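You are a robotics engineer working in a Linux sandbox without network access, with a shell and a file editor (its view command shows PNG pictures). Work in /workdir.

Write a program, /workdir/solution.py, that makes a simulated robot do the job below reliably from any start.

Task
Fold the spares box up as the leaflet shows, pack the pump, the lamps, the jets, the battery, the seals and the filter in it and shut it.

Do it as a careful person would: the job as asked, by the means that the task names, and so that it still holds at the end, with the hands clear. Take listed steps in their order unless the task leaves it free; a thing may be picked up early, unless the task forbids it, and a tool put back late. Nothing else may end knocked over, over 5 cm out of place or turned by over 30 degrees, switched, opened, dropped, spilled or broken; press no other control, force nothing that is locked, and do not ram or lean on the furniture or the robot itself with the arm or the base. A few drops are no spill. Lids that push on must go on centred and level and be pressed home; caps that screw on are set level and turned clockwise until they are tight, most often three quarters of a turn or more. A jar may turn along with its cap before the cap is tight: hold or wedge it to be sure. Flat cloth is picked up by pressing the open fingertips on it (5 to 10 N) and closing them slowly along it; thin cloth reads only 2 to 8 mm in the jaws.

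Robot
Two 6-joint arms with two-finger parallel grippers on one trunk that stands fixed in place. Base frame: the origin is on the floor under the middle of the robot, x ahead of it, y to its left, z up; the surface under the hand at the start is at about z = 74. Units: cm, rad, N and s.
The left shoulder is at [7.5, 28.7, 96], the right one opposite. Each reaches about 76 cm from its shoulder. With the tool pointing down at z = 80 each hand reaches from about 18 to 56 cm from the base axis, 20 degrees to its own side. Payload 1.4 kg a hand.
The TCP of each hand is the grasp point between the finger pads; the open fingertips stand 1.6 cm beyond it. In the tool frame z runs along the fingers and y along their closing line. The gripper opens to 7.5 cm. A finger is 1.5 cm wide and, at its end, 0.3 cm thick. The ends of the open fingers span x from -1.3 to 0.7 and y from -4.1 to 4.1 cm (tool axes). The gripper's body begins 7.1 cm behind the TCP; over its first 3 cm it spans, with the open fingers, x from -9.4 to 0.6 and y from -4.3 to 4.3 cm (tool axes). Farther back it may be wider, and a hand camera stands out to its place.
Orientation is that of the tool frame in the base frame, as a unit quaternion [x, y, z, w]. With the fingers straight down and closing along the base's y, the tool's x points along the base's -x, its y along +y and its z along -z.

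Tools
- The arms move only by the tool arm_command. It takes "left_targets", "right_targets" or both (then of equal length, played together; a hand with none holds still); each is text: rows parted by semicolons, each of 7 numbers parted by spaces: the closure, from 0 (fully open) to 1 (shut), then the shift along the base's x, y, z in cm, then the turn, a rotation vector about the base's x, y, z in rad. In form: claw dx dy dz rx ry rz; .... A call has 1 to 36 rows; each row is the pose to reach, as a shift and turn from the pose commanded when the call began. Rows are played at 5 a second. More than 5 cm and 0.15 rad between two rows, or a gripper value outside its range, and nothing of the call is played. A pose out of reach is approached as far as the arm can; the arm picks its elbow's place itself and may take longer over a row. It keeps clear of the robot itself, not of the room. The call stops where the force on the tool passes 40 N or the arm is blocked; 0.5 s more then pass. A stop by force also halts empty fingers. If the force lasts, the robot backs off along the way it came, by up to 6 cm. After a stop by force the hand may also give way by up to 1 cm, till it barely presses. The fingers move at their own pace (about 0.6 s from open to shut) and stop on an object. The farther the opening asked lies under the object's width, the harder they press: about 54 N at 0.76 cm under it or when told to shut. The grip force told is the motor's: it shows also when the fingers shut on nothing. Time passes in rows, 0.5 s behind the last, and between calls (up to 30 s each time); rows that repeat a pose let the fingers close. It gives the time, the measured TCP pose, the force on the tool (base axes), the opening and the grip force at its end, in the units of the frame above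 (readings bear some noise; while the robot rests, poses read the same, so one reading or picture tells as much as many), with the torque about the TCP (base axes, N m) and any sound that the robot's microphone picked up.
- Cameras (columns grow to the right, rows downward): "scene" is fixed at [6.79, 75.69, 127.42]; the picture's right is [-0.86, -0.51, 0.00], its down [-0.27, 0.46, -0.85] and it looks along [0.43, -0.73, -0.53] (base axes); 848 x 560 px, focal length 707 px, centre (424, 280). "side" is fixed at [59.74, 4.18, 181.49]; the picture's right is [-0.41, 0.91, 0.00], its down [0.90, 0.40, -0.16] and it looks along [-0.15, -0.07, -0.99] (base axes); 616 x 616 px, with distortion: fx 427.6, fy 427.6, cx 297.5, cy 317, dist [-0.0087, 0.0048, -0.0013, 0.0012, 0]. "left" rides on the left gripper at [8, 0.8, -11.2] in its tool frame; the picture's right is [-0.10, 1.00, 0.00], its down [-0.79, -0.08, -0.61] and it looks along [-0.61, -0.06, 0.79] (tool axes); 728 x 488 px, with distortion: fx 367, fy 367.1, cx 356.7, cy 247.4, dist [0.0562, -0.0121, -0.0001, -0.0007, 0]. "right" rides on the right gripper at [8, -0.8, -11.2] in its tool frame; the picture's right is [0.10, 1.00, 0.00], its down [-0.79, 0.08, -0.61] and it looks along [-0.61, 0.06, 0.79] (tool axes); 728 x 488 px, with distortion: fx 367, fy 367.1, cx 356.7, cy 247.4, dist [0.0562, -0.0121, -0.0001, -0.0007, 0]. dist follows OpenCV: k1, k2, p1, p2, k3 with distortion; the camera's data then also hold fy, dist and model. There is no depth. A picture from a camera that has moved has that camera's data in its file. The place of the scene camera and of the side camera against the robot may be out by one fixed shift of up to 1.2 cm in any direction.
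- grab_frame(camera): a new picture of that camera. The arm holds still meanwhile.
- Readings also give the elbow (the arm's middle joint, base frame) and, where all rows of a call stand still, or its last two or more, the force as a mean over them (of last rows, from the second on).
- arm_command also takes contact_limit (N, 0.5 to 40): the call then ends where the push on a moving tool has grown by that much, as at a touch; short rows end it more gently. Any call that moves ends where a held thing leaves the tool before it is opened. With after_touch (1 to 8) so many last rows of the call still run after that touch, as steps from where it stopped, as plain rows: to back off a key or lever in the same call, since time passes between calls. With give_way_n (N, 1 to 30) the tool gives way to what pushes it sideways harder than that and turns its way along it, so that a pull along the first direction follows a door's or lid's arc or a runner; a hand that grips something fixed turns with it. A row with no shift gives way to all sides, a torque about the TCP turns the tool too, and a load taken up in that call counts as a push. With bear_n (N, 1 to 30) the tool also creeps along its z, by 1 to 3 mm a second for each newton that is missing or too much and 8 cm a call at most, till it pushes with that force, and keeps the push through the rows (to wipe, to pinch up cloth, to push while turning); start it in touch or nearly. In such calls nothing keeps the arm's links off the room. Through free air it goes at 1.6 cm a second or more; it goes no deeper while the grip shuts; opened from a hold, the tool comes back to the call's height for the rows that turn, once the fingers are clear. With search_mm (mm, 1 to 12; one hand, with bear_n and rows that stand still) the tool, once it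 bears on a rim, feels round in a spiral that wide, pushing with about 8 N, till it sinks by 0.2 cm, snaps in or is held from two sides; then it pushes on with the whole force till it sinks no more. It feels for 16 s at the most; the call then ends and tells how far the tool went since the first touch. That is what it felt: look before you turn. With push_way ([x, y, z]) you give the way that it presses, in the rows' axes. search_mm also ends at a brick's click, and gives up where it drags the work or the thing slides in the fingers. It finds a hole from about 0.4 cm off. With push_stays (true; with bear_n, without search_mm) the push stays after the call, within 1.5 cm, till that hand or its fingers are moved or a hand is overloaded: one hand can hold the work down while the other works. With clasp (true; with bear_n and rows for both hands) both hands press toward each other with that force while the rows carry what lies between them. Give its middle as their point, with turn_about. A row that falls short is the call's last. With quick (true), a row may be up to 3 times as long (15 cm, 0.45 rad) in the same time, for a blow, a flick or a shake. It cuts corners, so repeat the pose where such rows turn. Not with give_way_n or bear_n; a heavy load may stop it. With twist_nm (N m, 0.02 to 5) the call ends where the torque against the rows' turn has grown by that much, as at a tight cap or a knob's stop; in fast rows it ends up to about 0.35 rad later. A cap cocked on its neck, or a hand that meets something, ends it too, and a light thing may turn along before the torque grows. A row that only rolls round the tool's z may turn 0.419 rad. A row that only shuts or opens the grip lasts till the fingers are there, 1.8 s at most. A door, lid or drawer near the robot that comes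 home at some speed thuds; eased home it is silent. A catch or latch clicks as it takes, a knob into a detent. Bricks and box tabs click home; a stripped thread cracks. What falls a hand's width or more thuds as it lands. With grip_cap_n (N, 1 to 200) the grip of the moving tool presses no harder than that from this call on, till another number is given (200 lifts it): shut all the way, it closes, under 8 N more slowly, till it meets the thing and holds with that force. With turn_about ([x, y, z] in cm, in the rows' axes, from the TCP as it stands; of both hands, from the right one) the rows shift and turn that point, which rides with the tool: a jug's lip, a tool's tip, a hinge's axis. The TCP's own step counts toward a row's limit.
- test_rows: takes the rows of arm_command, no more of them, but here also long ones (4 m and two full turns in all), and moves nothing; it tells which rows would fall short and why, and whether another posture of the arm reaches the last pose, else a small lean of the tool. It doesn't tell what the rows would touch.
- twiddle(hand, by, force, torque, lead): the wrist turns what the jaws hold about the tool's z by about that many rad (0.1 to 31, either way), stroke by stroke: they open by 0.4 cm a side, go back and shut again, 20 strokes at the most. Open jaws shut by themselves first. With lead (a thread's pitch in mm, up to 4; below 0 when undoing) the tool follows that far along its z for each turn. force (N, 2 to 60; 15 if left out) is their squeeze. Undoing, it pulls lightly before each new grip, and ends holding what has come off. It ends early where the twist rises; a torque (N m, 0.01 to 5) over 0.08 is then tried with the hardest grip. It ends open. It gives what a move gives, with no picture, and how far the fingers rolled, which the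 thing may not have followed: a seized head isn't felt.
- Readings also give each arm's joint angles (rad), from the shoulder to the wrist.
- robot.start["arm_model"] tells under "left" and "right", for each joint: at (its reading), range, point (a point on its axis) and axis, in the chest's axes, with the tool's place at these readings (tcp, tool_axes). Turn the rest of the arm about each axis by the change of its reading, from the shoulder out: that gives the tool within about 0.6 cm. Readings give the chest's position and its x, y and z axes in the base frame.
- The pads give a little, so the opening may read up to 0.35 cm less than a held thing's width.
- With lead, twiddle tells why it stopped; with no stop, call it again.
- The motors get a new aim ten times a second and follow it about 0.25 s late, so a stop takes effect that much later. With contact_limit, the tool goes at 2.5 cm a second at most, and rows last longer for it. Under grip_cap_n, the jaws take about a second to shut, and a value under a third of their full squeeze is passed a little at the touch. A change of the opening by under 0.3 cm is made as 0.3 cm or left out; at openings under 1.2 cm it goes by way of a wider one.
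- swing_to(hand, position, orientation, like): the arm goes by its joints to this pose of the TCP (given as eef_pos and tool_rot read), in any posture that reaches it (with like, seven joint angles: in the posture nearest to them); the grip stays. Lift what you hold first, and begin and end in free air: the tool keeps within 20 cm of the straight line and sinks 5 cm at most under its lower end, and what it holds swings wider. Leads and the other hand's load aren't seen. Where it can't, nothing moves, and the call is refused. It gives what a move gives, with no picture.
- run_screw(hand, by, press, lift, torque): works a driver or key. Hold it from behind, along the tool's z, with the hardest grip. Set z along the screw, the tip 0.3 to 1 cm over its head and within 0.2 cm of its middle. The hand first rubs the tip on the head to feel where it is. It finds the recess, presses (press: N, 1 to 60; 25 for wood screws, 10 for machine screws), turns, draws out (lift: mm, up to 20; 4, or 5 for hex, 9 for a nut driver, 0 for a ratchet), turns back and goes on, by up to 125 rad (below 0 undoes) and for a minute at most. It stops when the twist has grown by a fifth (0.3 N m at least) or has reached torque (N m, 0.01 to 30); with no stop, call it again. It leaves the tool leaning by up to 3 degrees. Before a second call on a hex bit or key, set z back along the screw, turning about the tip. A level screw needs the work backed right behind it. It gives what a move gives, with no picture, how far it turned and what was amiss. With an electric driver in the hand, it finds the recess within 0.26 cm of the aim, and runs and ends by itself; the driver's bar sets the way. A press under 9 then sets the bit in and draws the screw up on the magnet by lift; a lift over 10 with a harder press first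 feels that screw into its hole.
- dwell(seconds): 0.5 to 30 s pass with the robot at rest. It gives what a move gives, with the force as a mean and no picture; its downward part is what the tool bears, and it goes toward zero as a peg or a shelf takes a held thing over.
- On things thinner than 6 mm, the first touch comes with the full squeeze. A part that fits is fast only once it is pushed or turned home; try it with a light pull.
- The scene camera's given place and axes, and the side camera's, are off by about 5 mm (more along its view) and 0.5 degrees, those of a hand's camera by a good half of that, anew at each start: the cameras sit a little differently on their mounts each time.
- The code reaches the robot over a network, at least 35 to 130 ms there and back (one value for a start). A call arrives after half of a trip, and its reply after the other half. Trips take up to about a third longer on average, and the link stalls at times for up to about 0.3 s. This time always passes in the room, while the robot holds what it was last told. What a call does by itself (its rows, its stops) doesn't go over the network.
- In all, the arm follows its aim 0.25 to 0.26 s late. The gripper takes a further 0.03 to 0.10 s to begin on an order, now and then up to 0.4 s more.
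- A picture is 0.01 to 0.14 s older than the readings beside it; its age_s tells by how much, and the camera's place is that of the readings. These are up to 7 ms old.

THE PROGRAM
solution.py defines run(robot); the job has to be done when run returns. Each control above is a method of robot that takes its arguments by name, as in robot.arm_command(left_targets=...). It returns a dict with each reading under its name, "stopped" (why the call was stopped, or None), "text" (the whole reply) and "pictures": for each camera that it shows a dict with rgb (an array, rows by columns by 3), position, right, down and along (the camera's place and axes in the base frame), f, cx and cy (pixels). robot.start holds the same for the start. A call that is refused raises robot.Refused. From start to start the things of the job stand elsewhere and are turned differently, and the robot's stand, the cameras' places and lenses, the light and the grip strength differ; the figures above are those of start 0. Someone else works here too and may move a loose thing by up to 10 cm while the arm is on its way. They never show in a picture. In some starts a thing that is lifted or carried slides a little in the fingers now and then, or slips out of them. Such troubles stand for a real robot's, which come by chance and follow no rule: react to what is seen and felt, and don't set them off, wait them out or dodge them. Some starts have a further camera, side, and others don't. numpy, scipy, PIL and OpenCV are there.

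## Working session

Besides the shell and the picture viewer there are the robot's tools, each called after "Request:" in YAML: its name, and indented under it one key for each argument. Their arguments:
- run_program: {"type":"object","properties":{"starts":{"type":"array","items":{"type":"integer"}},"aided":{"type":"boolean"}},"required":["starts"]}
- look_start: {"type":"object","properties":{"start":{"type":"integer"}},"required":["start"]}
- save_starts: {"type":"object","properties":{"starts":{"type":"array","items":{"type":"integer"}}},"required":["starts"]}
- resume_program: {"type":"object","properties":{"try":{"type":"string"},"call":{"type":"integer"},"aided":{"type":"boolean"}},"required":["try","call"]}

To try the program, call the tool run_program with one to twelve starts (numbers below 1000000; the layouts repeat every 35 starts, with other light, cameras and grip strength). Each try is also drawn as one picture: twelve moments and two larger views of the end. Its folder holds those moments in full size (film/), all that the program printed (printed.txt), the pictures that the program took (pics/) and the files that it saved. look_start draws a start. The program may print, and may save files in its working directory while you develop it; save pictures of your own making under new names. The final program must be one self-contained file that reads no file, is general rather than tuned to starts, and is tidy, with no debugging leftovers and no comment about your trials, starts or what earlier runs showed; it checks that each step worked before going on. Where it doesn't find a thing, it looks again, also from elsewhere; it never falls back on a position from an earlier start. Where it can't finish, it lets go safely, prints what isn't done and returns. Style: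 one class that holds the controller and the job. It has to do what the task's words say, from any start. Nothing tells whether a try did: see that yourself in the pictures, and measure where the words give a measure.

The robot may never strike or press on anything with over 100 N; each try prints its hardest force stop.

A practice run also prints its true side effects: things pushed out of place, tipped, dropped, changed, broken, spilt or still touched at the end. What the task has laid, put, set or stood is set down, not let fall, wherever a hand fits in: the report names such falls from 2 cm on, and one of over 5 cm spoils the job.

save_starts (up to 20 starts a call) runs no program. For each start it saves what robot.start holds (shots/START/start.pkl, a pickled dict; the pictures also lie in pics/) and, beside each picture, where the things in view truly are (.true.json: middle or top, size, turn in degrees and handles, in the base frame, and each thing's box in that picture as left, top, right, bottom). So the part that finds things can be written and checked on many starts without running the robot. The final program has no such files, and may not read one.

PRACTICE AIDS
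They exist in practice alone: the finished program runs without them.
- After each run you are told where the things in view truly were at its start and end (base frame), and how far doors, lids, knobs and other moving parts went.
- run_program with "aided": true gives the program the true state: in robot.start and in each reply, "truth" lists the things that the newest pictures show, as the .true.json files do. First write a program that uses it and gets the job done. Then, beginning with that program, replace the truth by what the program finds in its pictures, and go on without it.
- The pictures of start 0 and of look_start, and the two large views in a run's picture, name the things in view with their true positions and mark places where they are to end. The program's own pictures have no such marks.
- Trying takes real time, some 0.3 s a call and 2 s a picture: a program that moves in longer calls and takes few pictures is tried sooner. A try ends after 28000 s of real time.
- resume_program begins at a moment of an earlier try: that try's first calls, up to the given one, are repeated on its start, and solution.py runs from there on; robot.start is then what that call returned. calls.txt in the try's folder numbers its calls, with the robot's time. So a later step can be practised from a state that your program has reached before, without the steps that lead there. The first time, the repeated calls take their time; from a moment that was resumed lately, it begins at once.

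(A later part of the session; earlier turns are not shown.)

Request:
run_program:
  starts: [53,58,36,45,51,65,47,54,68,42,60,67]
  aided: true

```text
start 53: the program ran to its end; ended at 1132 s after 675 calls; force stops 0; side effects: none; picture: runs/123_start53/film.png
truly, at the start (base frame, cm): spares box middle [47.5, 2.6, 74.1], turned 11.0 degrees; pump middle [37.8, 45.7, 75.0], turned -67.0 degrees; spares box inside top [47.4, 2.8, 74.3], turned 11.0 degrees; lamps middle [57.7, 53.1, 74.8], turned 78.0 degrees; jets middle [54.8, 44.3, 74.9], turned 157.0 degrees; battery middle [45.5, -23.0, 75.0], turned 32.0 degrees; seals middle [53.3, -30.1, 74.8], turned 82.0 degrees; filter middle [44.7, -37.0, 75.0], turned 39.0 degrees; spares box lid flap middle [41.6, 33.0, 74.1], turned to 0.0 degrees (shut 90.0, open 0.0); spares box left lid wing middle [31.9, 21.5, 74.1], turned to 0.0 degrees (shut 90.0, open 0.0); spares box lid middle [43.5, 23.3, 74.1], turned to 0.0 degrees (shut 90.0, open 0.0); spares box left front ear middle [36.9, -10.4, 74.1], turned to -0.0 degrees (shut 90.0, open 0.0); spares box inner wall middle [50.6, -13.8, 74.1], turned to -0.0 degrees (shut 90.0, open 0.0); spares box right lid wing middle [54.9, 25.9, 74.1], turned to 0.0 degrees (shut 90.0, open 0.0)
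truly, at the end (base frame, cm): spares box middle [40.1, -0.4, 74.1], turned -4.0 degrees; pump middle [35.3, 4.3, 75.3], turned 176.0 degrees; spares box inside top [40.1, -0.2, 74.3], turned -4.0 degrees; lamps middle [41.5, 3.1, 75.1], turned 85.0 degrees; jets middle [46.4, 3.3, 75.2], turned 86.0 degrees; battery middle [34.9, -2.5, 75.3], turned 86.0 degrees; seals middle [40.4, -3.8, 75.1], turned 84.0 degrees; spares box wall top middle [39.5, -8.2, 79.5], turned to 85.1 degrees (shut 90.0, open 0.0); spares box left front ear middle [32.3, -7.7, 76.8], turned to 89.6 degrees (shut 90.0, open 0.0); spares box front wall middle [39.5, -8.6, 76.8], turned to 89.5 degrees (shut 90.0, open 0.0); spares box inner wall middle [39.5, -7.8, 76.9], turned to 94.1 degrees (shut 90.0, open 0.0); spares box left back ear middle [33.4, 8.0, 76.8], turned to 89.5 degrees (shut 90.0, open 0.0); spares box lid flap middle [39.5, -7.4, 76.6], turned to 85.1 degrees (shut 90.0, open 0.0); spares box back wall middle [40.7, 7.8, 76.8], turned to 87.7 degrees (shut 90.0, open 0.0); spares box right front ear middle [46.7, -8.7, 76.8], turned to 89.6 degrees (shut 90.0, open 0.0); spares box right back ear middle [47.8, 6.9, 76.8], turned to 89.5 degrees (shut 90.0, open 0.0)
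truly, parts that move: spares box lid flap turns from 90 (shut) to 0 (open) degrees: 0 at the start, 0 to 121.6 on the way, 85.1 at the end; spares box left lid wing turns from 90 (shut) to 0 (open) degrees: 0 at the start, 0 to 149.5 on the way, 88.1 at the end; spares box lid turns from 90 (shut) to 0 (open) degrees: 0 at the start, -0.4 to 94.8 on the way, 94.7 at the end; spares box left front ear turns from 90 (shut) to 0 (open) degrees: -0 at the start, -17.3 to 151.8 on the way, 89.6 at the end; spares box inner wall turns from 90 (shut) to 0 (open) degrees: -0 at the start, -0.4 to 109.3 on the way, 94.1 at the end; spares box right lid wing turns from 90 (shut) to 0 (open) degrees: 0 at the start, 0 to 150.2 on the way, 88.1 at the end; spares box left back ear turns from 90 (shut) to 0 (open) degrees: 0 at the start, -17.5 to 152.3 on the way, 89.5 at the end; spares box back wall turns from 90 (shut) to 0 (open) degrees: -0 at the start, -1.4 to 90.5 on the way, 87.7 at the end

start 58: the program ran to its end; ended at 1263 s after 679 calls; force stops 1, the hardest at 40 N; side effects: none; picture: runs/123_start58/film.png
truly, at the start (base frame, cm): spares box middle [47.2, -0.9, 74.1], turned -3.0 degrees; pump middle [29.1, 28.2, 75.0], turned 81.0 degrees; spares box inside top [47.2, -0.7, 74.3], turned -3.0 degrees; lamps middle [40.7, 53.7, 74.8], turned -6.0 degrees; jets middle [28.9, 41.8, 74.9], turned -138.0 degrees; battery middle [32.4, -24.2, 75.0], turned -20.0 degrees; seals middle [32.0, -37.8, 74.8], turned 108.0 degrees; filter middle [46.1, -24.7, 75.0], turned 1.0 degrees; spares box left front ear middle [33.8, -10.9, 74.1], turned to -0.0 degrees (shut 90.0, open 0.0); spares box left side middle [34.4, -0.2, 74.1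], turned to 0.0 degrees (shut 90.0, open 0.0); spares box left lid wing middle [36.6, 21.2, 74.1], turned to 0.0 degrees (shut 90.0, open 0.0); spares box left back ear middle [35.0, 10.5, 74.1], turned to 0.0 degrees (shut 90.0, open 0.0); spares box front wall middle [46.6, -11.7, 74.1], turned to -0.0 degrees (shut 90.0, open 0.0); spares box lid middle [48.3, 20.2, 74.1], turned to 0.0 degrees (shut 90.0, open 0.0); spares box back wall middle [47.8, 9.9, 74.1], turned to -0.0 degrees (shut 90.0, open 0.0); spares box wall top middle [46.4, -14.7, 74.1], turned to -0.0 degrees (shut 90.0, open 0.0)
truly, at the end (base frame, cm): spares box middle [38.6, -2.0, 74.1], turned -5.0 degrees; pump middle [34.2, 3.4, 75.3], turned 175.0 degrees; spares box inside top [38.6, -1.9, 74.3], turned -5.0 degrees; lamps middle [40.2, 1.7, 75.1], turned -95.0 degrees; jets middle [45.1, 2.0, 75.2], turned 85.0 degrees; battery middle [33.1, -3.8, 75.3], turned 86.0 degrees; seals middle [38.8, -5.7, 75.1], turned -95.0 degrees; filter middle [44.3, -5.8, 75.3], turned 85.0 degrees; spares box wall top middle [38.0, -9.9, 79.5], turned to 84.7 degrees (shut 90.0, open 0.0); spares box left front ear middle [30.8, -9.3, 76.8], turned to 89.6 degrees (shut 90.0, open 0.0); spares box front wall middle [38.0, -10.2, 76.8], turned to 89.5 degrees (shut 90.0, open 0.0); spares box inner wall middle [38.0, -9.5, 76.9], turned to 94.5 degrees (shut 90.0, open 0.0); spares box lid flap middle [38.0, -9.0, 76.6], turned to 85.1 degrees (shut 90.0, open 0.0); spares box left back ear middle [32.1, 6.4, 76.8], turned to 89.5 degrees (shut 90.0, open 0.0); spares box right front ear middle [45.2, -10.4, 76.8], turned to 89.6 degrees (shut 90.0, open 0.0); spares box back wall middle [39.3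, 6.2, 76.8], turned to 87.7 degrees (shut 90.0, open 0.0)
truly, parts that move: spares box left front ear turns from 90 (shut) to 0 (open) degrees: -0 at the start, -15.7 to 152.5 on the way, 89.6 at the end; spares box left side turns from 90 (shut) to 0 (open) degrees: 0 at the start, 0 to 143.3 on the way, 89.4 at the end; spares box left lid wing turns from 90 (shut) to 0 (open) degrees: 0 at the start, 0 to 149.2 on the way, 88.1 at the end; spares box left back ear turns from 90 (shut) to 0 (open) degrees: 0 at the start, -16.1 to 152.5 on the way, 89.5 at the end; spares box front wall turns from 90 (shut) to 0 (open) degrees: -0 at the start, -0 to 90.5 on the way, 89.5 at the end; spares box lid turns from 90 (shut) to 0 (open) degrees: 0 at the start, -0.8 to 94.8 on the way, 94.7 at the end; spares box back wall turns from 90 (shut) to 0 (open) degrees: -0 at the start, -2.1 to 90.5 on the way, 87.7 at the end; spares box wall top turns from 90 (shut) to 0 (open) degrees: -0 at the start, -0.3 to 97.3 on the way, 84.7 at the end

start 36: the program ran to its end; ended at 1233 s after 680 calls; force stops 1, the hardest at 40 N; side effects: none; picture: runs/123_start36/film.png
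truly, at the start (base frame, cm): spares box middle [43.8, -1.6, 74.1], turned -2.0 degrees; pump middle [28.2, 37.2, 75.0], turned -70.0 degrees; spares box inside top [43.8, -1.4, 74.3], turned -2.0 degrees; lamps middle [46.8, 40.8, 74.8], turned -29.0 degrees; jets middle [59.1, 39.3, 74.9], turned 72.0 degrees; battery middle [61.9, -29.0, 75.0], turned 51.0 degrees; seals middle [38.8, -30.8, 74.8], turned 42.0 degrees; filter middle [52.6, -46.6, 75.0], turned -42.0 degrees; spares box left lid wing middle [32.9, 20.3, 74.1], turned to 0.0 degrees (shut 90.0, open 0.0); spares box left back ear middle [31.4, 9.7, 74.1], turned to 0.0 degrees (shut 90.0, open 0.0); spares box lid middle [44.6, 19.5, 74.1], turned to 0.0 degrees (shut 90.0, open 0.0); spares box back wall middle [44.2, 9.2, 74.1], turned to -0.0 degrees (shut 90.0, open 0.0); spares box lid flap middle [45.0, 29.4, 74.1], turned to 0.0 degrees (shut 90.0, open 0.0); spares box left side middle [31.0, -1.1, 74.1], turned to 0.0 degrees (shut 90.0, open 0.0); spares box right lid wing middle [56.4, 19.4, 74.1], turned to 0.0 degrees (shut 90.0, open 0.0); spares box right back ear middle [57.0, 8.6, 74.1], turned to 0.0 degrees (shut 90.0, open 0.0)
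truly, at the end (base frame, cm): spares box middle [38.9, -0.6, 74.1], turned -5.0 degrees; pump middle [34.2, 4.1, 75.3], turned 176.0 degrees; spares box inside top [38.9, -0.4, 74.3], turned -5.0 degrees; lamps middle [40.7, 3.3, 75.1], turned -95.0 degrees; jets middle [45.4, 2.7, 75.2], turned 84.0 degrees; battery middle [33.5, -2.2, 75.3], turned 85.0 degrees; seals middle [38.9, -3.7, 75.1], turned 85.0 degrees; filter middle [44.2, -3.9, 75.3], turned 85.0 degrees; spares box wall top middle [38.2, -8.4, 79.5], turned to 85.2 degrees (shut 90.0, open 0.0); spares box left front ear middle [31.0, -7.8, 76.8], turned to 89.6 degrees (shut 90.0, open 0.0); spares box front wall middle [38.2, -8.8, 76.8], turned to 89.5 degrees (shut 90.0, open 0.0); spares box left back ear middle [32.3, 7.8, 76.8], turned to 89.5 degrees (shut 90.0, open 0.0); spares box inner wall middle [38.2, -8.1, 76.9], turned to 94.0 degrees (shut 90.0, open 0.0); spares box lid flap middle [38.3, -7.6, 76.6], turned to 85.1 degrees (shut 90.0, open 0.0); spares box back wall middle [39.6, 7.6, 76.8], turned to 87.7 degrees (shut 90.0, open 0.0); spares box right front ear middle [45.4, -9.0, 76.8], turned to 89.6 degrees (shut 90.0, open 0.0)
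truly, parts that move: spares box left lid wing turns from 90 (shut) to 0 (open) degrees: 0 at the start, 0 to 146.8 on the way, 88.1 at the end; spares box left back ear turns from 90 (shut) to 0 (open) degrees: 0 at the start, -18.1 to 152.1 on the way, 89.5 at the end; spares box lid turns from 90 (shut) to 0 (open) degrees: 0 at the start, -0.9 to 94.8 on the way, 94.7 at the end; spares box back wall turns from 90 (shut) to 0 (open) degrees: -0 at the start, -5.9 to 90.5 on the way, 87.7 at the end; spares box lid flap turns from 90 (shut) to 0 (open) degrees: 0 at the start, 0 to 123.7 on the way, 85.1 at the end; spares box left side turns from 90 (shut) to 0 (open) degrees: 0 at the start, 0 to 144.1 on the way, 90 at the end; spares box right lid wing turns from 90 (shut) to 0 (open) degrees: 0 at the start, 0 to 150.5 on the way, 88.3 at the end; spares box right back ear turns from 90 (shut) to 0 (open) degrees: 0 at the start, -26.3 to 152.3 on the way, 89.5 at the end

start 45: the program ran to its end; ended at 73 s after 52 calls; force stops 0; side effects: none; picture: runs/123_start45/film.png
truly, at the start (base frame, cm): spares box middle [34.9, 1.3, 74.1], turned -9.0 degrees; pump middle [64.8, 42.1, 75.0], turned -92.0 degrees; spares box inside top [34.9, 1.5, 74.3], turned -9.0 degrees; lamps middle [21.8, 36.0, 74.8], turned 100.0 degrees; jets middle [48.6, 41.2, 74.9], turned -56.0 degrees; battery middle [47.7, -23.5, 75.0], turned -49.0 degrees; seals middle [22.6, -26.4, 74.8], turned 124.0 degrees; filter middle [32.2, -39.1, 75.0], turned -131.0 degrees; spares box front wall middle [33.3, -9.4, 74.1], turned to -0.0 degrees (shut 90.0, open 0.0); spares box wall top middle [32.8, -12.3, 74.1], turned to -0.0 degrees (shut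 90.0, open 0.0); spares box lid middle [38.1, 22.2, 74.1], turned to 0.0 degrees (shut 90.0, open 0.0); spares box inner wall middle [32.4, -15.2, 74.1], turned to -0.0 degrees (shut 90.0, open 0.0); spares box left lid wing middle [26.5, 24.3, 74.1], turned to 0.0 degrees (shut 90.0, open 0.0); spares box back wall middle [36.5, 12.0, 74.1], turned to -0.0 degrees (shut 90.0, open 0.0); spares box left front ear middle [20.6, -7.4, 74.1], turned to -0.0 degrees (shut 90.0, open 0.0); spares box left back ear middle [23.9, 13.9, 74.1], turned to 0.0 degrees (shut 90.0, open 0.0)
truly, at the end (base frame, cm): spares box middle [34.9, 1.3, 74.1], turned -9.0 degrees; pump middle [64.8, 42.1, 75.0], turned -92.0 degrees; spares box inside top [34.9, 1.5, 74.3], turned -9.0 degrees; lamps middle [21.8, 36.0, 74.8], turned 100.0 degrees; jets middle [48.6, 41.2, 74.9], turned -56.0 degrees; battery middle [47.7, -23.5, 75.0], turned -49.0 degrees; seals middle [22.6, -26.4, 74.8], turned 124.0 degrees; filter middle [32.2, -39.1, 75.0], turned -131.0 degrees; spares box left lid wing middle [26.5, 24.3, 74.1], turned to 0.0 degrees (shut 90.0, open 0.0); spares box lid flap middle [39.6, 32.0, 74.1], turned to 0.0 degrees (shut 90.0, open 0.0); spares box lid middle [38.1, 22.2, 74.1], turned to 0.0 degrees (shut 90.0, open 0.0); spares box inner wall middle [32.4, -15.2, 74.1], turned to -0.0 degrees (shut 90.0, open 0.0); spares box left back ear middle [23.9, 13.9, 74.1], turned to 0.0 degrees (shut 90.0, open 0.0); spares box wall top middle [32.8, -12.3, 74.1], turned to -0.0 degrees (shut 90.0, open 0.0); spares box back wall middle [36.5, 12.0, 74.1], turned to -0.0 degrees (shut 90.0, open 0.0); spares box front wall middle [33.3, -9.4, 74.1], turned to -0.0 degrees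 (shut 90.0, open 0.0)
truly, parts that move: spares box front wall turns from 90 (shut) to 0 (open) degrees: -0 at the start, -0 to -0 on the way, -0 at the end; spares box wall top turns from 90 (shut) to 0 (open) degrees: -0 at the start, -0 to -0 on the way, -0 at the end; spares box lid turns from 90 (shut) to 0 (open) degrees: 0 at the start, 0 to 0 on the way, 0 at the end; spares box inner wall turns from 90 (shut) to 0 (open) degrees: -0 at the start, -0 to -0 on the way, -0 at the end; spares box left lid wing turns from 90 (shut) to 0 (open) degrees: 0 at the start, 0 to 0 on the way, 0 at the end; spares box back wall turns from 90 (shut) to 0 (open) degrees: -0 at the start, -0 to -0 on the way, -0 at the end; spares box left front ear turns from 90 (shut) to 0 (open) degrees: -0 at the start, -0 to -0 on the way, -0 at the end; spares box left back ear turns from 90 (shut) to 0 (open) degrees: 0 at the start, 0 to 0 on the way, 0 at the end
Once more, since the left hand can't get above [22. 35. 76.].
    raise Unfinished(f"the {hand} hand can't get above {np.round(target[:3, 3])}")
<run_path>.Unfinished: the left hand can't get above [22. 35. 76.]

start 51: the program did not end by itself; ended at 47 s after 48 calls; force stops 0; side effects: none; picture: runs/123_start51/film.png
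truly, at the start (base frame, cm): spares box middle [33.6, -18.3, 74.1], turned -17.0 degrees; pump middle [45.3, 26.5, 75.0], turned 17.0 degrees; spares box inside top [33.6, -18.2, 74.3], turned -17.0 degrees; lamps middle [31.6, 33.5, 74.8], turned -118.0 degrees; jets middle [40.2, 37.7, 74.9], turned 167.0 degrees; battery middle [36.6, -54.6, 75.0], turned 119.0 degrees; seals middle [27.1, -48.7, 74.8], turned -176.0 degrees; filter middle [58.1, -25.8, 75.0], turned -165.0 degrees; spares box inner wall middle [28.5, -34.3, 74.1], turned to -0.0 degrees (shut 90.0, open 0.0); spares box wall top middle [29.4, -31.5, 74.1], turned to -0.0 degrees (shut 90.0, open 0.0); spares box front wall middle [30.3, -28.7, 74.1], turned to -0.0 degrees (shut 90.0, open 0.0); spares box right front ear middle [42.5, -32.4, 74.1], turned to -0.0 degrees (shut 90.0, open 0.0); spares box lid flap middle [42.8, 11.2, 74.1], turned to 0.0 degrees (shut 90.0, open 0.0); spares box left front ear middle [18.1, -24.8, 74.1], turned to -0.0 degrees (shut 90.0, open 0.0); spares box left lid wing middle [28.8, 5.6, 74.1], turned to 0.0 degrees (shut 90.0, open 0.0)
truly, at the end (base frame, cm): spares box middle [33.6, -18.3, 74.1], turned -17.0 degrees; pump middle [45.3, 26.5, 75.0], turned 17.0 degrees; spares box inside top [33.6, -18.2, 74.3], turned -17.0 degrees; lamps middle [31.6, 33.5, 74.8], turned -118.0 degrees; jets middle [40.2, 37.7, 74.9], turned 167.0 degrees; battery middle [36.6, -54.6, 75.0], turned 119.0 degrees; seals middle [27.1, -48.7, 74.8], turned -176.0 degrees; filter middle [58.1, -25.8, 75.0], turned -165.0 degrees; spares box front wall middle [30.3, -28.7, 74.1], turned to -0.0 degrees (shut 90.0, open 0.0); spares box wall top middle [29.4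, -31.5, 74.1], turned to -0.0 degrees (shut 90.0, open 0.0); spares box inner wall middle [28.5, -34.3, 74.1], turned to -0.0 degrees (shut 90.0, open 0.0); spares box right front ear middle [42.5, -32.4, 74.1], turned to -0.0 degrees (shut 90.0, open 0.0); spares box left front ear middle [18.1, -24.8, 74.1], turned to -0.0 degrees (shut 90.0, open 0.0); spares box right side middle [45.8, -22.2, 74.1], turned to 0.0 degrees (shut 90.0, open 0.0); spares box left side middle [21.3, -14.5, 74.1], turned to 0.0 degrees (shut 90.0, open 0.0); spares box lid flap middle [42.8, 11.2, 74.1], turned to 0.0 degrees (shut 90.0, open 0.0)
truly, parts that move: spares box inner wall turns from 90 (shut) to 0 (open) degrees: -0 at the start, -0 to -0 on the way, -0 at the end; spares box wall top turns from 90 (shut) to 0 (open) degrees: -0 at the start, -0 to -0 on the way, -0 at the end; spares box front wall turns from 90 (shut) to 0 (open) degrees: -0 at the start, -0 to -0 on the way, -0 at the end; spares box right front ear turns from 90 (shut) to 0 (open) degrees: -0 at the start, -0 to -0 on the way, -0 at the end; spares box lid flap turns from 90 (shut) to 0 (open) degrees: 0 at the start, 0 to 0 on the way, 0 at the end; spares box left front ear turns from 90 (shut) to 0 (open) degrees: -0 at the start, -0 to -0 on the way, -0 at the end; spares box left lid wing turns from 90 (shut) to 0 (open) degrees: 0 at the start, 0 to 0 on the way, 0 at the end; spares box right side turns from 90 (shut) to 0 (open) degrees: 0 at the start, 0 to 0 on the way, 0 at the end

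start 65: the program ran to its end; ended at 1150 s after 692 calls; force stops 0; side effects: none; picture: runs/123_start65/film.png
truly, at the start (base frame, cm): spares box middle [41.4, -13.3, 74.1], turned 3.0 degrees; pump middle [43.2, 42.6, 75.0], turned -45.0 degrees; spares box inside top [41.4, -13.2, 74.3], turned 3.0 degrees; lamps middle [43.3, 25.8, 74.8], turned 132.0 degrees; jets middle [56.1, 34.7, 74.9], turned -118.0 degrees; battery middle [44.1, -43.8, 75.0], turned -128.0 degrees; seals middle [27.8, -45.3, 74.8], turned 133.0 degrees; filter middle [58.8, -34.2, 75.0], turned -83.0 degrees; spares box lid flap middle [40.0, 17.6, 74.1], turned to 0.0 degrees (shut 90.0, open 0.0); spares box inner wall middle [42.2, -30.1, 74.1], turned to -0.0 degrees (shut 90.0, open 0.0); spares box left front ear middle [29.2, -24.7, 74.1], turned to -0.0 degrees (shut 90.0, open 0.0); spares box wall top middle [42.1, -27.1, 74.1], turned to -0.0 degrees (shut 90.0, open 0.0); spares box front wall middle [42.0, -24.1, 74.1], turned to -0.0 degrees (shut 90.0, open 0.0); spares box left lid wing middle [28.7, 7.6, 74.1], turned to 0.0 degrees (shut 90.0, open 0.0); spares box lid middle [40.4, 7.8, 74.1], turned to 0.0 degrees (shut 90.0, open 0.0)
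truly, at the end (base frame, cm): spares box middle [40.2, -0.8, 74.1], turned -4.0 degrees; spares box inside top [40.2, -0.6, 74.3], turned -4.0 degrees; lamps middle [42.2, 3.5, 75.1], turned 85.0 degrees; jets middle [47.3, 3.1, 75.2], turned 85.0 degrees; filter middle [45.5, -4.7, 75.3], turned -95.0 degrees; spares box wall top middle [39.6, -8.6, 79.5], turned to 85.1 degrees (shut 90.0, open 0.0); spares box left front ear middle [32.4, -8.0, 76.8], turned to 89.6 degrees (shut 90.0, open 0.0); spares box front wall middle [39.5, -8.9, 76.8], turned to 89.5 degrees (shut 90.0, open 0.0); spares box left back ear middle [33.6, 7.6, 76.8], turned to 89.5 degrees (shut 90.0, open 0.0); spares box inner wall middle [39.6, -8.2, 76.9], turned to 94.1 degrees (shut 90.0, open 0.0); spares box lid flap middle [39.6, -7.8, 76.6], turned to 85.1 degrees (shut 90.0, open 0.0); spares box back wall middle [40.8, 7.5, 76.8], turned to 87.7 degrees (shut 90.0, open 0.0); spares box right front ear middle [46.8, -9.1, 76.8], turned to 89.6 degrees (shut 90.0, open 0.0); spares box right back ear middle [48.0, 6.5, 76.8], turned to 89.5 degrees (shut 90.0, open 0.0); spares box left lid wing middle [30.5, 0.4, 77.1], turned to 88.6 degrees (shut 90.0, open 0.0); spares box lid middle [40.2, -0.1, 79.1], turned to 94.7 degrees (shut 90.0, open 0.0)
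truly, parts that move: spares box lid flap turns from 90 (shut) to 0 (open) degrees: 0 at the start, -0.1 to 120.9 on the way, 85.1 at the end; spares box inner wall turns from 90 (shut) to 0 (open) degrees: -0 at the start, -0.5 to 108.7 on the way, 94.1 at the end; spares box left front ear turns from 90 (shut) to 0 (open) degrees: -0 at the start, -16.8 to 152.3 on the way, 89.6 at the end; spares box wall top turns from 90 (shut) to 0 (open) degrees: -0 at the start, -0.2 to 97.4 on the way, 85.1 at the end; spares box front wall turns from 90 (shut) to 0 (open) degrees: -0 at the start, -0 to 90.1 on the way, 89.5 at the end; spares box left lid wing turns from 90 (shut) to 0 (open) degrees: 0 at the start, 0 to 149.3 on the way, 88.6 at the end; spares box lid turns from 90 (shut) to 0 (open) degrees: 0 at the start, -1.3 to 94.7 on the way, 94.7 at the end; spares box left side turns from 90 (shut) to 0 (open) degrees: 0 at the start, 0 to 143.7 on the way, 89.7 at the end

start 47: the program ran to its end; ended at 1092 s after 669 calls; force stops 2, the hardest at 40 N; side effects: none; picture: runs/123_start47/film.png
truly, at the start (base frame, cm): spares box middle [49.8, 10.9, 74.1], turned 146.0 degrees; pump middle [32.4, 30.5, 75.0], turned -161.0 degrees; spares box inside top [49.7, 10.8, 74.3], turned 146.0 degrees; lamps middle [43.4, 38.9, 74.8], turned 114.0 degrees; jets middle [58.9, 39.9, 74.9], turned -109.0 degrees; battery middle [30.3, -27.4, 75.0], turned 12.0 degrees; seals middle [52.3, -27.1, 74.8], turned -141.0 degrees; filter middle [68.6, -27.1, 75.0], turned -96.0 degrees; spares box lid middle [37.9, -6.5, 74.1], turned to 0.0 degrees (shut 90.0, open 0.0); spares box lid flap middle [32.4, -14.7, 74.1], turned to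 0.0 degrees (shut 90.0, open 0.0); spares box right side middle [39.2, 18.1, 74.1], turned to 0.0 degrees (shut 90.0, open 0.0); spares box right lid wing middle [28.0, -0.2, 74.1], turned to 0.0 degrees (shut 90.0, open 0.0); spares box right front ear middle [45.2, 27.0, 74.1], turned to -0.0 degrees (shut 90.0, open 0.0); spares box back wall middle [43.7, 2.0, 74.1], turned to -0.0 degrees (shut 90.0, open 0.0); spares box right back ear middle [33.1, 9.2, 74.1], turned to 0.0 degrees (shut 90.0, open 0.0); spares box left lid wing middle [47.4, -13.4, 74.1], turned to 0.0 degrees (shut 90.0, open 0.0)
truly, at the end (base frame, cm): spares box middle [39.1, 0.9, 74.1], turned -180.0 degrees; pump middle [34.1, 4.2, 75.3], turned -179.0 degrees; spares box inside top [39.1, 0.7, 74.3], turned -180.0 degrees; jets middle [45.1, 4.4, 75.2], turned -90.0 degrees; battery middle [33.8, -2.0, 75.3], turned 90.0 degrees; seals middle [39.9, -3.1, 75.1], turned -90.0 degrees; filter middle [45.2, -2.9, 75.3], turned -90.0 degrees; spares box wall top middle [39.1, 8.8, 79.5], turned to 84.9 degrees (shut 90.0, open 0.0); spares box right front ear middle [31.8, 8.7, 76.8], turned to 89.6 degrees (shut 90.0, open 0.0); spares box front wall middle [39.1, 9.1, 76.8], turned to 89.5 degrees (shut 90.0, open 0.0); spares box inner wall middle [39.1, 8.4, 76.9], turned to 94.3 degrees (shut 90.0, open 0.0); spares box right back ear middle [31.9, -7.0, 76.8], turned to 89.7 degrees (shut 90.0, open 0.0); spares box lid flap middle [39.1, 7.9, 76.6], turned to 85.1 degrees (shut 90.0, open 0.0); spares box back wall middle [39.1, -7.4, 76.8], turned to 87.8 degrees (shut 90.0, open 0.0); spares box left front ear middle [46.3, 8.8, 76.8], turned to 89.6 degrees (shut 90.0, open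 0.0); spares box right side middle [28.9, 0.8, 76.8], turned to 89.7 degrees (shut 90.0, open 0.0)
truly, parts that move: spares box lid turns from 90 (shut) to 0 (open) degrees: 0 at the start, -1 to 94.7 on the way, 94.7 at the end; spares box lid flap turns from 90 (shut) to 0 (open) degrees: 0 at the start, -0.1 to 118.2 on the way, 85.1 at the end; spares box right side turns from 90 (shut) to 0 (open) degrees: 0 at the start, 0 to 146.9 on the way, 89.7 at the end; spares box right lid wing turns from 90 (shut) to 0 (open) degrees: 0 at the start, 0 to 150.7 on the way, 88.6 at the end; spares box right front ear turns from 90 (shut) to 0 (open) degrees: -0 at the start, -22.1 to 152.4 on the way, 89.6 at the end; spares box back wall turns from 90 (shut) to 0 (open) degrees: -0 at the start, -1.2 to 90.5 on the way, 87.8 at the end; spares box right back ear turns from 90 (shut) to 0 (open) degrees: 0 at the start, -22.3 to 152.1 on the way, 89.7 at the end; spares box left lid wing turns from 90 (shut) to 0 (open) degrees: 0 at the start, 0 to 150.7 on the way, 88.2 at the end

start 54: the program ran to its end; ended at 1496 s after 918 calls; force stops 5, the hardest at 40 N; side effects: none; picture: runs/123_start54/film.png
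truly, at the start (base frame, cm): spares box middle [42.6, -10.4, 74.1], turned -16.0 degrees; pump middle [72.3, 32.6, 75.0], turned -159.0 degrees; spares box inside top [42.6, -10.2, 74.3], turned -16.0 degrees; lamps middle [29.0, 15.9, 74.8], turned -52.0 degrees; jets middle [40.4, 43.3, 74.9], turned -116.0 degrees; battery middle [53.9, -40.6, 75.0], turned 31.0 degrees; seals middle [28.5, -33.2, 74.8], turned 132.0 degrees; filter middle [52.6, -33.2, 75.0], turned -109.0 degrees; spares box front wall middle [39.5, -20.8, 74.1], turned to -0.0 degrees (shut 90.0, open 0.0); spares box wall top middle [38.7, -23.6, 74.1], turned to -0.0 degrees (shut 90.0, open 0.0); spares box left front ear middle [27.3, -17.1, 74.1], turned to -0.0 degrees (shut 90.0, open 0.0); spares box inner wall middle [37.9, -26.4, 74.1], turned to -0.0 degrees (shut 90.0, open 0.0); spares box left side middle [30.3, -6.7, 74.1], turned to 0.0 degrees (shut 90.0, open 0.0); spares box right front ear middle [51.8, -24.3, 74.1], turned to -0.0 degrees (shut 90.0, open 0.0); spares box right side middle [54.9, -14.0, 74.1], turned to 0.0 degrees (shut 90.0, open 0.0); spares box back wall middle [45.6, 0.0, 74.1], turned to -0.0 degrees (shut 90.0, open 0.0)
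truly, at the end (base frame, cm): spares box middle [40.9, -0.4, 74.1], turned -4.0 degrees; pump middle [36.4, 5.0, 75.3], turned -4.0 degrees; spares box inside top [40.9, -0.2, 74.3], turned -4.0 degrees; lamps middle [42.6, 3.5, 75.1], turned -94.0 degrees; jets middle [47.3, 3.4, 75.2], turned 86.0 degrees; battery middle [35.2, -2.6, 75.3], turned 85.0 degrees; seals middle [41.0, -4.2, 75.1], turned -95.0 degrees; spares box wall top middle [40.3, -8.2, 79.5], turned to 83.7 degrees (shut 90.0, open 0.0); spares box left back ear middle [34.3, 8.0, 76.8], turned to 89.5 degrees (shut 90.0, open 0.0); spares box left front ear middle [33.1, -7.6, 76.8], turned to 89.6 degrees (shut 90.0, open 0.0); spares box front wall middle [40.2, -8.5, 76.8], turned to 89.5 degrees (shut 90.0, open 0.0); spares box inner wall middle [40.3, -7.8, 76.9], turned to 95.5 degrees (shut 90.0, open 0.0); spares box back wall middle [41.5, 7.9, 76.8], turned to 87.7 degrees (shut 90.0, open 0.0); spares box lid flap middle [40.3, -7.3, 76.6], turned to 85.1 degrees (shut 90.0, open 0.0); spares box right back ear middle [48.7, 6.9, 76.8], turned to 89.5 degrees (shut 90.0, open 0.0); spares box left lid wing middle [31.2, 0.9, 77.1], turned to 88.1 degrees (shut 90.0, open 0.0)
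truly, parts that move: spares box front wall turns from 90 (shut) to 0 (open) degrees: -0 at the start, -0 to 90.4 on the way, 89.5 at the end; spares box wall top turns from 90 (shut) to 0 (open) degrees: -0 at the start, -0.1 to 97.9 on the way, 83.7 at the end; spares box left front ear turns from 90 (shut) to 0 (open) degrees: -0 at the start, -12.6 to 152.4 on the way, 89.6 at the end; spares box inner wall turns from 90 (shut) to 0 (open) degrees: -0 at the start, -0.3 to 109.4 on the way, 95.5 at the end; spares box left side turns from 90 (shut) to 0 (open) degrees: 0 at the start, 0 to 142.1 on the way, 89.7 at the end; spares box right front ear turns from 90 (shut) to 0 (open) degrees: -0 at the start, -27.8 to 144.2 on the way, 89.6 at the end; spares box right side turns from 90 (shut) to 0 (open) degrees: 0 at the start, 0 to 148.1 on the way, 90.5 at the end; spares box back wall turns from 90 (shut) to 0 (open) degrees: -0 at the start, -1.3 to 90.5 on the way, 87.7 at the end
Once more, since a side doesn't stay up.

start 68: the program ran to its end; ended at 1134 s after 674 calls; force stops 2, the hardest at 40 N; side effects: none; picture: runs/123_start68/film.png
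truly, at the start (base frame, cm): spares box middle [44.6, 10.4, 74.1], turned 169.0 degrees; pump middle [54.8, 40.3, 75.0], turned 55.0 degrees; spares box inside top [44.6, 10.2, 74.3], turned 169.0 degrees; lamps middle [50.7, 47.9, 74.8], turned 10.0 degrees; jets middle [41.2, 37.1, 74.9], turned -86.0 degrees; battery middle [36.1, -35.5, 75.0], turned -18.0 degrees; seals middle [33.1, -27.8, 74.8], turned 143.0 degrees; filter middle [58.4, -21.0, 75.0], turned 89.0 degrees; spares box right lid wing middle [29.0, -8.5, 74.1], turned to 0.0 degrees (shut 90.0, open 0.0); spares box right back ear middle [30.0, 2.2, 74.1], turned to 0.0 degrees (shut 90.0, open 0.0); spares box right side middle [32.0, 12.8, 74.1], turned to 0.0 degrees (shut 90.0, open 0.0); spares box right front ear middle [34.1, 23.4, 74.1], turned to -0.0 degrees (shut 90.0, open 0.0); spares box lid middle [40.6, -10.4, 74.1], turned to 0.0 degrees (shut 90.0, open 0.0); spares box back wall middle [42.6, -0.3, 74.1], turned to -0.0 degrees (shut 90.0, open 0.0); spares box lid flap middle [38.7, -20.0, 74.1], turned to 0.0 degrees (shut 90.0, open 0.0); spares box front wall middle [46.7, 21.0, 74.1], turned to -0.0 degrees (shut 90.0, open 0.0)
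truly, at the end (base frame, cm): spares box middle [39.9, 1.0, 74.1], turned -176.0 degrees; pump middle [34.7, 4.1, 75.3], turned 5.0 degrees; spares box inside top [39.9, 0.8, 74.3], turned -176.0 degrees; lamps middle [41.1, 3.9, 75.1], turned -85.0 degrees; jets middle [46.0, 4.3, 75.2], turned -86.0 degrees; battery middle [34.9, -2.6, 75.3], turned 93.0 degrees; seals middle [40.8, -3.1, 75.1], turned -86.0 degrees; filter middle [46.1, -2.4, 75.3], turned -86.0 degrees; spares box wall top middle [39.4, 8.8, 79.5], turned to 85.3 degrees (shut 90.0, open 0.0); spares box right front ear middle [32.2, 8.3, 76.8], turned to 89.6 degrees (shut 90.0, open 0.0); spares box front wall middle [39.4, 9.2, 76.8], turned to 89.5 degrees (shut 90.0, open 0.0); spares box inner wall middle [39.4, 8.5, 76.9], turned to 93.9 degrees (shut 90.0, open 0.0); spares box right back ear middle [33.3, -7.3, 76.8], turned to 89.5 degrees (shut 90.0, open 0.0); spares box lid flap middle [39.4, 8.0, 76.6], turned to 85.0 degrees (shut 90.0, open 0.0); spares box back wall middle [40.5, -7.2, 76.8], turned to 87.7 degrees (shut 90.0, open 0.0); spares box left front ear middle [46.6, 9.3, 76.8], turned to 89.6 degrees (shut 90.0, open 0.0)
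truly, parts that move: spares box right lid wing turns from 90 (shut) to 0 (open) degrees: 0 at the start, 0 to 149.2 on the way, 88.1 at the end; spares box right back ear turns from 90 (shut) to 0 (open) degrees: 0 at the start, -21.6 to 152.1 on the way, 89.5 at the end; spares box right side turns from 90 (shut) to 0 (open) degrees: 0 at the start, 0 to 145.5 on the way, 89.7 at the end; spares box right front ear turns from 90 (shut) to 0 (open) degrees: -0 at the start, -21.4 to 151.7 on the way, 89.6 at the end; spares box lid turns from 90 (shut) to 0 (open) degrees: 0 at the start, -0.8 to 94.8 on the way, 94.7 at the end; spares box back wall turns from 90 (shut) to 0 (open) degrees: -0 at the start, -1.6 to 90.5 on the way, 87.7 at the end; spares box lid flap turns from 90 (shut) to 0 (open) degrees: 0 at the start, -0.1 to 124.7 on the way, 85 at the end; spares box front wall turns from 90 (shut) to 0 (open) degrees: -0 at the start, -0 to 90.5 on the way, 89.5 at the end

start 42: the program ran to its end; ended at 1175 s after 716 calls; force stops 4, the hardest at 42 N; side effects: none; picture: runs/123_start42/film.png
truly, at the start (base frame, cm): spares box middle [44.3, -2.1, 74.1], turned -2.0 degrees; pump middle [69.5, 34.5, 75.0], turned 91.0 degrees; spares box inside top [44.4, -2.0, 74.3], turned -2.0 degrees; lamps middle [42.2, 38.2, 74.8], turned -5.0 degrees; jets middle [31.4, 35.5, 74.9], turned 61.0 degrees; battery middle [64.8, -42.8, 75.0], turned 40.0 degrees; seals middle [53.4, -44.2, 74.8], turned 135.0 degrees; filter middle [45.1, -30.4, 75.0], turned 163.0 degrees; spares box left back ear middle [32.0, 9.1, 74.1], turned to 0.0 degrees (shut 90.0, open 0.0); spares box left lid wing middle [33.5, 19.8, 74.1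], turned to 0.0 degrees (shut 90.0, open 0.0); spares box left side middle [31.5, -1.6, 74.1], turned to 0.0 degrees (shut 90.0, open 0.0); spares box back wall middle [44.8, 8.7, 74.1], turned to -0.0 degrees (shut 90.0, open 0.0); spares box lid middle [45.2, 19.0, 74.1], turned to 0.0 degrees (shut 90.0, open 0.0); spares box lid flap middle [45.6, 28.8, 74.1], turned to 0.0 degrees (shut 90.0, open 0.0); spares box left front ear middle [31.1, -12.4, 74.1], turned to -0.0 degrees (shut 90.0, open 0.0); spares box right back ear middle [57.6, 8.1, 74.1], turned to 0.0 degrees (shut 90.0, open 0.0)
truly, at the end (base frame, cm): spares box middle [39.5, -3.1, 78.5], turned -5.0 degrees; pump middle [48.6, 33.3, 75.0], turned 91.0 degrees; spares box inside top [39.5, -2.8, 78.5], turned -5.0 degrees; lamps middle [42.5, 43.5, 74.8], turned 19.0 degrees; jets middle [28.6, 41.9, 74.9], turned 27.0 degrees; battery middle [64.8, -42.8, 75.0], turned 40.0 degrees; seals middle [53.4, -44.2, 74.8], turned 135.0 degrees; filter middle [45.1, -30.4, 75.0], turned 163.0 degrees; spares box wall top middle [39.1, -6.9, 87.2], turned to 84.6 degrees (shut 90.0, open 0.0); spares box front wall middle [39.0, -8.6, 85.1], turned to 89.5 degrees (shut 90.0, open 0.0); spares box inner wall middle [39.0, -7.9, 84.8], turned to 94.6 degrees (shut 90.0, open 0.0); spares box left side middle [29.4, -0.8, 80.7], turned to 89.7 degrees (shut 90.0, open 0.0); spares box right side middle [49.7, -2.5, 80.7], turned to 89.5 degrees (shut 90.0, open 0.0); spares box left back ear middle [32.9, 5.6, 76.5], turned to 88.3 degrees (shut 90.0, open 0.0); spares box right back ear middle [47.4, 4.4, 76.5], turned to 88.1 degrees (shut 90.0, open 0.0); spares box left lid wing middle [31.4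, 17.9, 76.2], turned to 88.3 degrees (shut 90.0, open 0.0)
truly, parts that move: spares box left back ear turns from 90 (shut) to 0 (open) degrees: 0 at the start, -17.2 to 152.1 on the way, 88.3 at the end; spares box left lid wing turns from 90 (shut) to 0 (open) degrees: 0 at the start, 0 to 149.5 on the way, 88.3 at the end; spares box left side turns from 90 (shut) to 0 (open) degrees: 0 at the start, 0 to 143.7 on the way, 89.7 at the end; spares box back wall turns from 90 (shut) to 0 (open) degrees: -0 at the start, -2.4 to 90.5 on the way, 32.8 at the end; spares box lid turns from 90 (shut) to 0 (open) degrees: 0 at the start, -1 to 12.2 on the way, -0.9 at the end; spares box lid flap turns from 90 (shut) to 0 (open) degrees: 0 at the start, -0.1 to 102.5 on the way, 58.8 at the end; spares box left front ear turns from 90 (shut) to 0 (open) degrees: -0 at the start, -17 to 152.2 on the way, 89.6 at the end; spares box right back ear turns from 90 (shut) to 0 (open) degrees: 0 at the start, -29.2 to 151.9 on the way, 88.1 at the end
Once more, since the pump doesn't get into the box.
and, held)
  File "solution.py", line 902, in look
    raise Unfinished("the box can't be made out")
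<run_path>.Unfinished: the box can't be made out

start 60: the program ran to its end; ended at 1081 s after 651 calls; force stops 1, the hardest at 40 N; side effects: none; picture: runs/123_start60/film.png
truly, at the start (base frame, cm): spares box middle [41.5, -1.1, 74.1], turned -1.0 degrees; pump middle [51.7, 45.3, 75.0], turned 50.0 degrees; spares box inside top [41.5, -1.0, 74.3], turned -1.0 degrees; lamps middle [40.7, 47.0, 74.8], turned 178.0 degrees; jets middle [28.8, 45.8, 74.9], turned -55.0 degrees; battery middle [51.6, -34.9, 75.0], turned 143.0 degrees; seals middle [71.5, -10.6, 74.8], turned -46.0 degrees; filter middle [60.3, -30.4, 75.0], turned -161.0 degrees; spares box left lid wing middle [30.2, 20.6, 74.1], turned to 0.0 degrees (shut 90.0, open 0.0); spares box left back ear middle [28.9, 9.9, 74.1], turned to 0.0 degrees (shut 90.0, open 0.0); spares box lid middle [41.9, 20.0, 74.1], turned to 0.0 degrees (shut 90.0, open 0.0); spares box back wall middle [41.7, 9.7, 74.1], turned to -0.0 degrees (shut 90.0, open 0.0); spares box left side middle [28.6, -0.9, 74.1], turned to 0.0 degrees (shut 90.0, open 0.0); spares box lid flap middle [42.1, 29.8, 74.1], turned to 0.0 degrees (shut 90.0, open 0.0); spares box right lid wing middle [53.6, 20.1, 74.1], turned to 0.0 degrees (shut 90.0, open 0.0); spares box inner wall middle [41.1, -17.9, 74.1], turned to -0.0 degrees (shut 90.0, open 0.0)
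truly, at the end (base frame, cm): spares box middle [39.0, 0.1, 74.1], turned -4.0 degrees; spares box inside top [39.0, 0.3, 74.3], turned -4.0 degrees; lamps middle [40.5, 4.3, 75.1], turned 86.0 degrees; battery middle [33.4, -1.9, 75.3], turned -94.0 degrees; seals middle [39.3, -3.3, 75.1], turned -91.0 degrees; filter middle [44.5, -3.8, 75.3], turned -94.0 degrees; spares box wall top middle [38.4, -7.7, 79.5], turned to 84.9 degrees (shut 90.0, open 0.0); spares box left back ear middle [32.3, 8.5, 76.8], turned to 89.5 degrees (shut 90.0, open 0.0); spares box left front ear middle [31.2, -7.1, 76.8], turned to 89.6 degrees (shut 90.0, open 0.0); spares box front wall middle [38.4, -8.0, 76.8], turned to 89.5 degrees (shut 90.0, open 0.0); spares box inner wall middle [38.4, -7.4, 76.9], turned to 95.1 degrees (shut 90.0, open 0.0); spares box back wall middle [39.6, 8.4, 76.8], turned to 87.7 degrees (shut 90.0, open 0.0); spares box lid flap middle [38.4, -6.9, 76.6], turned to 84.0 degrees (shut 90.0, open 0.0); spares box right front ear middle [45.6, -8.2, 76.8], turned to 89.6 degrees (shut 90.0, open 0.0); spares box right back ear middle [46.8, 7.4, 76.8], turned to 89.5 degrees (shut 90.0, open 0.0); spares box left lid wing middle [29.3, 1.3, 77.1], turned to 88.1 degrees (shut 90.0, open 0.0)
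truly, parts that move: spares box left lid wing turns from 90 (shut) to 0 (open) degrees: 0 at the start, 0 to 149.1 on the way, 88.1 at the end; spares box left back ear turns from 90 (shut) to 0 (open) degrees: 0 at the start, -19.8 to 152.4 on the way, 89.5 at the end; spares box lid turns from 90 (shut) to 0 (open) degrees: 0 at the start, -0.2 to 94.8 on the way, 94.7 at the end; spares box back wall turns from 90 (shut) to 0 (open) degrees: -0 at the start, -1.9 to 90.5 on the way, 87.7 at the end; spares box left side turns from 90 (shut) to 0 (open) degrees: 0 at the start, 0 to 144.8 on the way, 89.7 at the end; spares box lid flap turns from 90 (shut) to 0 (open) degrees: 0 at the start, -0.1 to 120.4 on the way, 84 at the end; spares box right lid wing turns from 90 (shut) to 0 (open) degrees: 0 at the start, 0 to 150 on the way, 88.1 at the end; spares box inner wall turns from 90 (shut) to 0 (open) degrees: -0 at the start, -0.5 to 110 on the way, 95.1 at the end

start 67: the program ran to its end; ended at 2020 s after 1041 calls; force stops 1, the hardest at 40 N; side effects: none; picture: runs/123_start67/film.png
truly, at the start (base frame, cm): spares box middle [48.9, 14.2, 74.1], turned 34.0 degrees; pump middle [46.8, 55.9, 75.0], turned 23.0 degrees; spares box inside top [48.8, 14.4, 74.3], turned 34.0 degrees; lamps middle [54.1, 46.5, 74.8], turned 11.0 degrees; jets middle [75.5, 39.7, 74.9], turned 58.0 degrees; battery middle [63.4, -9.0, 75.0], turned -96.0 degrees; seals middle [43.4, -29.9, 74.8], turned 81.0 degrees; filter middle [67.3, -19.6, 75.0], turned -93.0 degrees; spares box left lid wing middle [27.1, 25.3, 74.1], turned to 0.0 degrees (shut 90.0, open 0.0); spares box lid middle [36.9, 31.7, 74.1], turned to -0.0 degrees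 (shut 90.0, open 0.0); spares box left back ear middle [32.2, 15.9, 74.1], turned to 0.0 degrees (shut 90.0, open 0.0); spares box back wall middle [42.8, 23.2, 74.1], turned to -0.0 degrees (shut 90.0, open 0.0); spares box lid flap middle [31.4, 39.8, 74.1], turned to 0.0 degrees (shut 90.0, open 0.0); spares box right lid wing middle [46.4, 38.6, 74.1], turned to 0.0 degrees (shut 90.0, open 0.0); spares box left side middle [38.3, 7.0, 74.1], turned to 0.0 degrees (shut 90.0, open 0.0); spares box right back ear middle [53.4, 30.4, 74.1], turned to 0.0 degrees (shut 90.0, open 0.0)
truly, at the end (base frame, cm): spares box middle [40.3, -0.5, 74.1], turned -5.0 degrees; pump middle [35.8, 4.3, 75.3], turned -5.0 degrees; spares box inside top [40.3, -0.3, 74.3], turned -5.0 degrees; lamps middle [42.2, 3.6, 75.1], turned -96.0 degrees; jets middle [47.1, 3.4, 75.2], turned -96.0 degrees; battery middle [34.9, -2.4, 75.3], turned -95.0 degrees; seals middle [40.3, -4.6, 75.1], turned 85.0 degrees; filter middle [46.0, -4.1, 75.3], turned -95.0 degrees; spares box wall top middle [39.6, -8.3, 79.5], turned to 88.6 degrees (shut 90.0, open 0.0); spares box left back ear middle [33.8, 7.9, 76.8], turned to 89.5 degrees (shut 90.0, open 0.0); spares box left front ear middle [32.4, -7.7, 76.8], turned to 89.6 degrees (shut 90.0, open 0.0); spares box front wall middle [39.6, -8.7, 76.8], turned to 89.5 degrees (shut 90.0, open 0.0); spares box inner wall middle [39.7, -7.9, 76.9], turned to 90.6 degrees (shut 90.0, open 0.0); spares box back wall middle [41.0, 7.7, 76.8], turned to 87.7 degrees (shut 90.0, open 0.0); spares box lid flap middle [39.7, -7.5, 76.6], turned to 85.0 degrees (shut 90.0, open 0.0); spares box left lid wing middle [30.6, 0.8, 77.1], turned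 to 88.1 degrees (shut 90.0, open 0.0)
truly, parts that move: spares box left lid wing turns from 90 (shut) to 0 (open) degrees: 0 at the start, 0 to 147.1 on the way, 88.1 at the end; spares box lid turns from 90 (shut) to 0 (open) degrees: -0 at the start, -1.1 to 94.8 on the way, 94.7 at the end; spares box left back ear turns from 90 (shut) to 0 (open) degrees: 0 at the start, -15 to 153.2 on the way, 89.5 at the end; spares box back wall turns from 90 (shut) to 0 (open) degrees: -0 at the start, -3.5 to 90.5 on the way, 87.7 at the end; spares box lid flap turns from 90 (shut) to 0 (open) degrees: 0 at the start, -0.1 to 126.8 on the way, 85 at the end; spares box right lid wing turns from 90 (shut) to 0 (open) degrees: 0 at the start, 0 to 150.7 on the way, 88.7 at the end; spares box left side turns from 90 (shut) to 0 (open) degrees: 0 at the start, 0 to 143 on the way, 89.7 at the end; spares box right back ear turns from 90 (shut) to 0 (open) degrees: 0 at the start, -20.8 to 146.2 on the way, 89.5 at the end
Once more, since a wing doesn't stay up.
```

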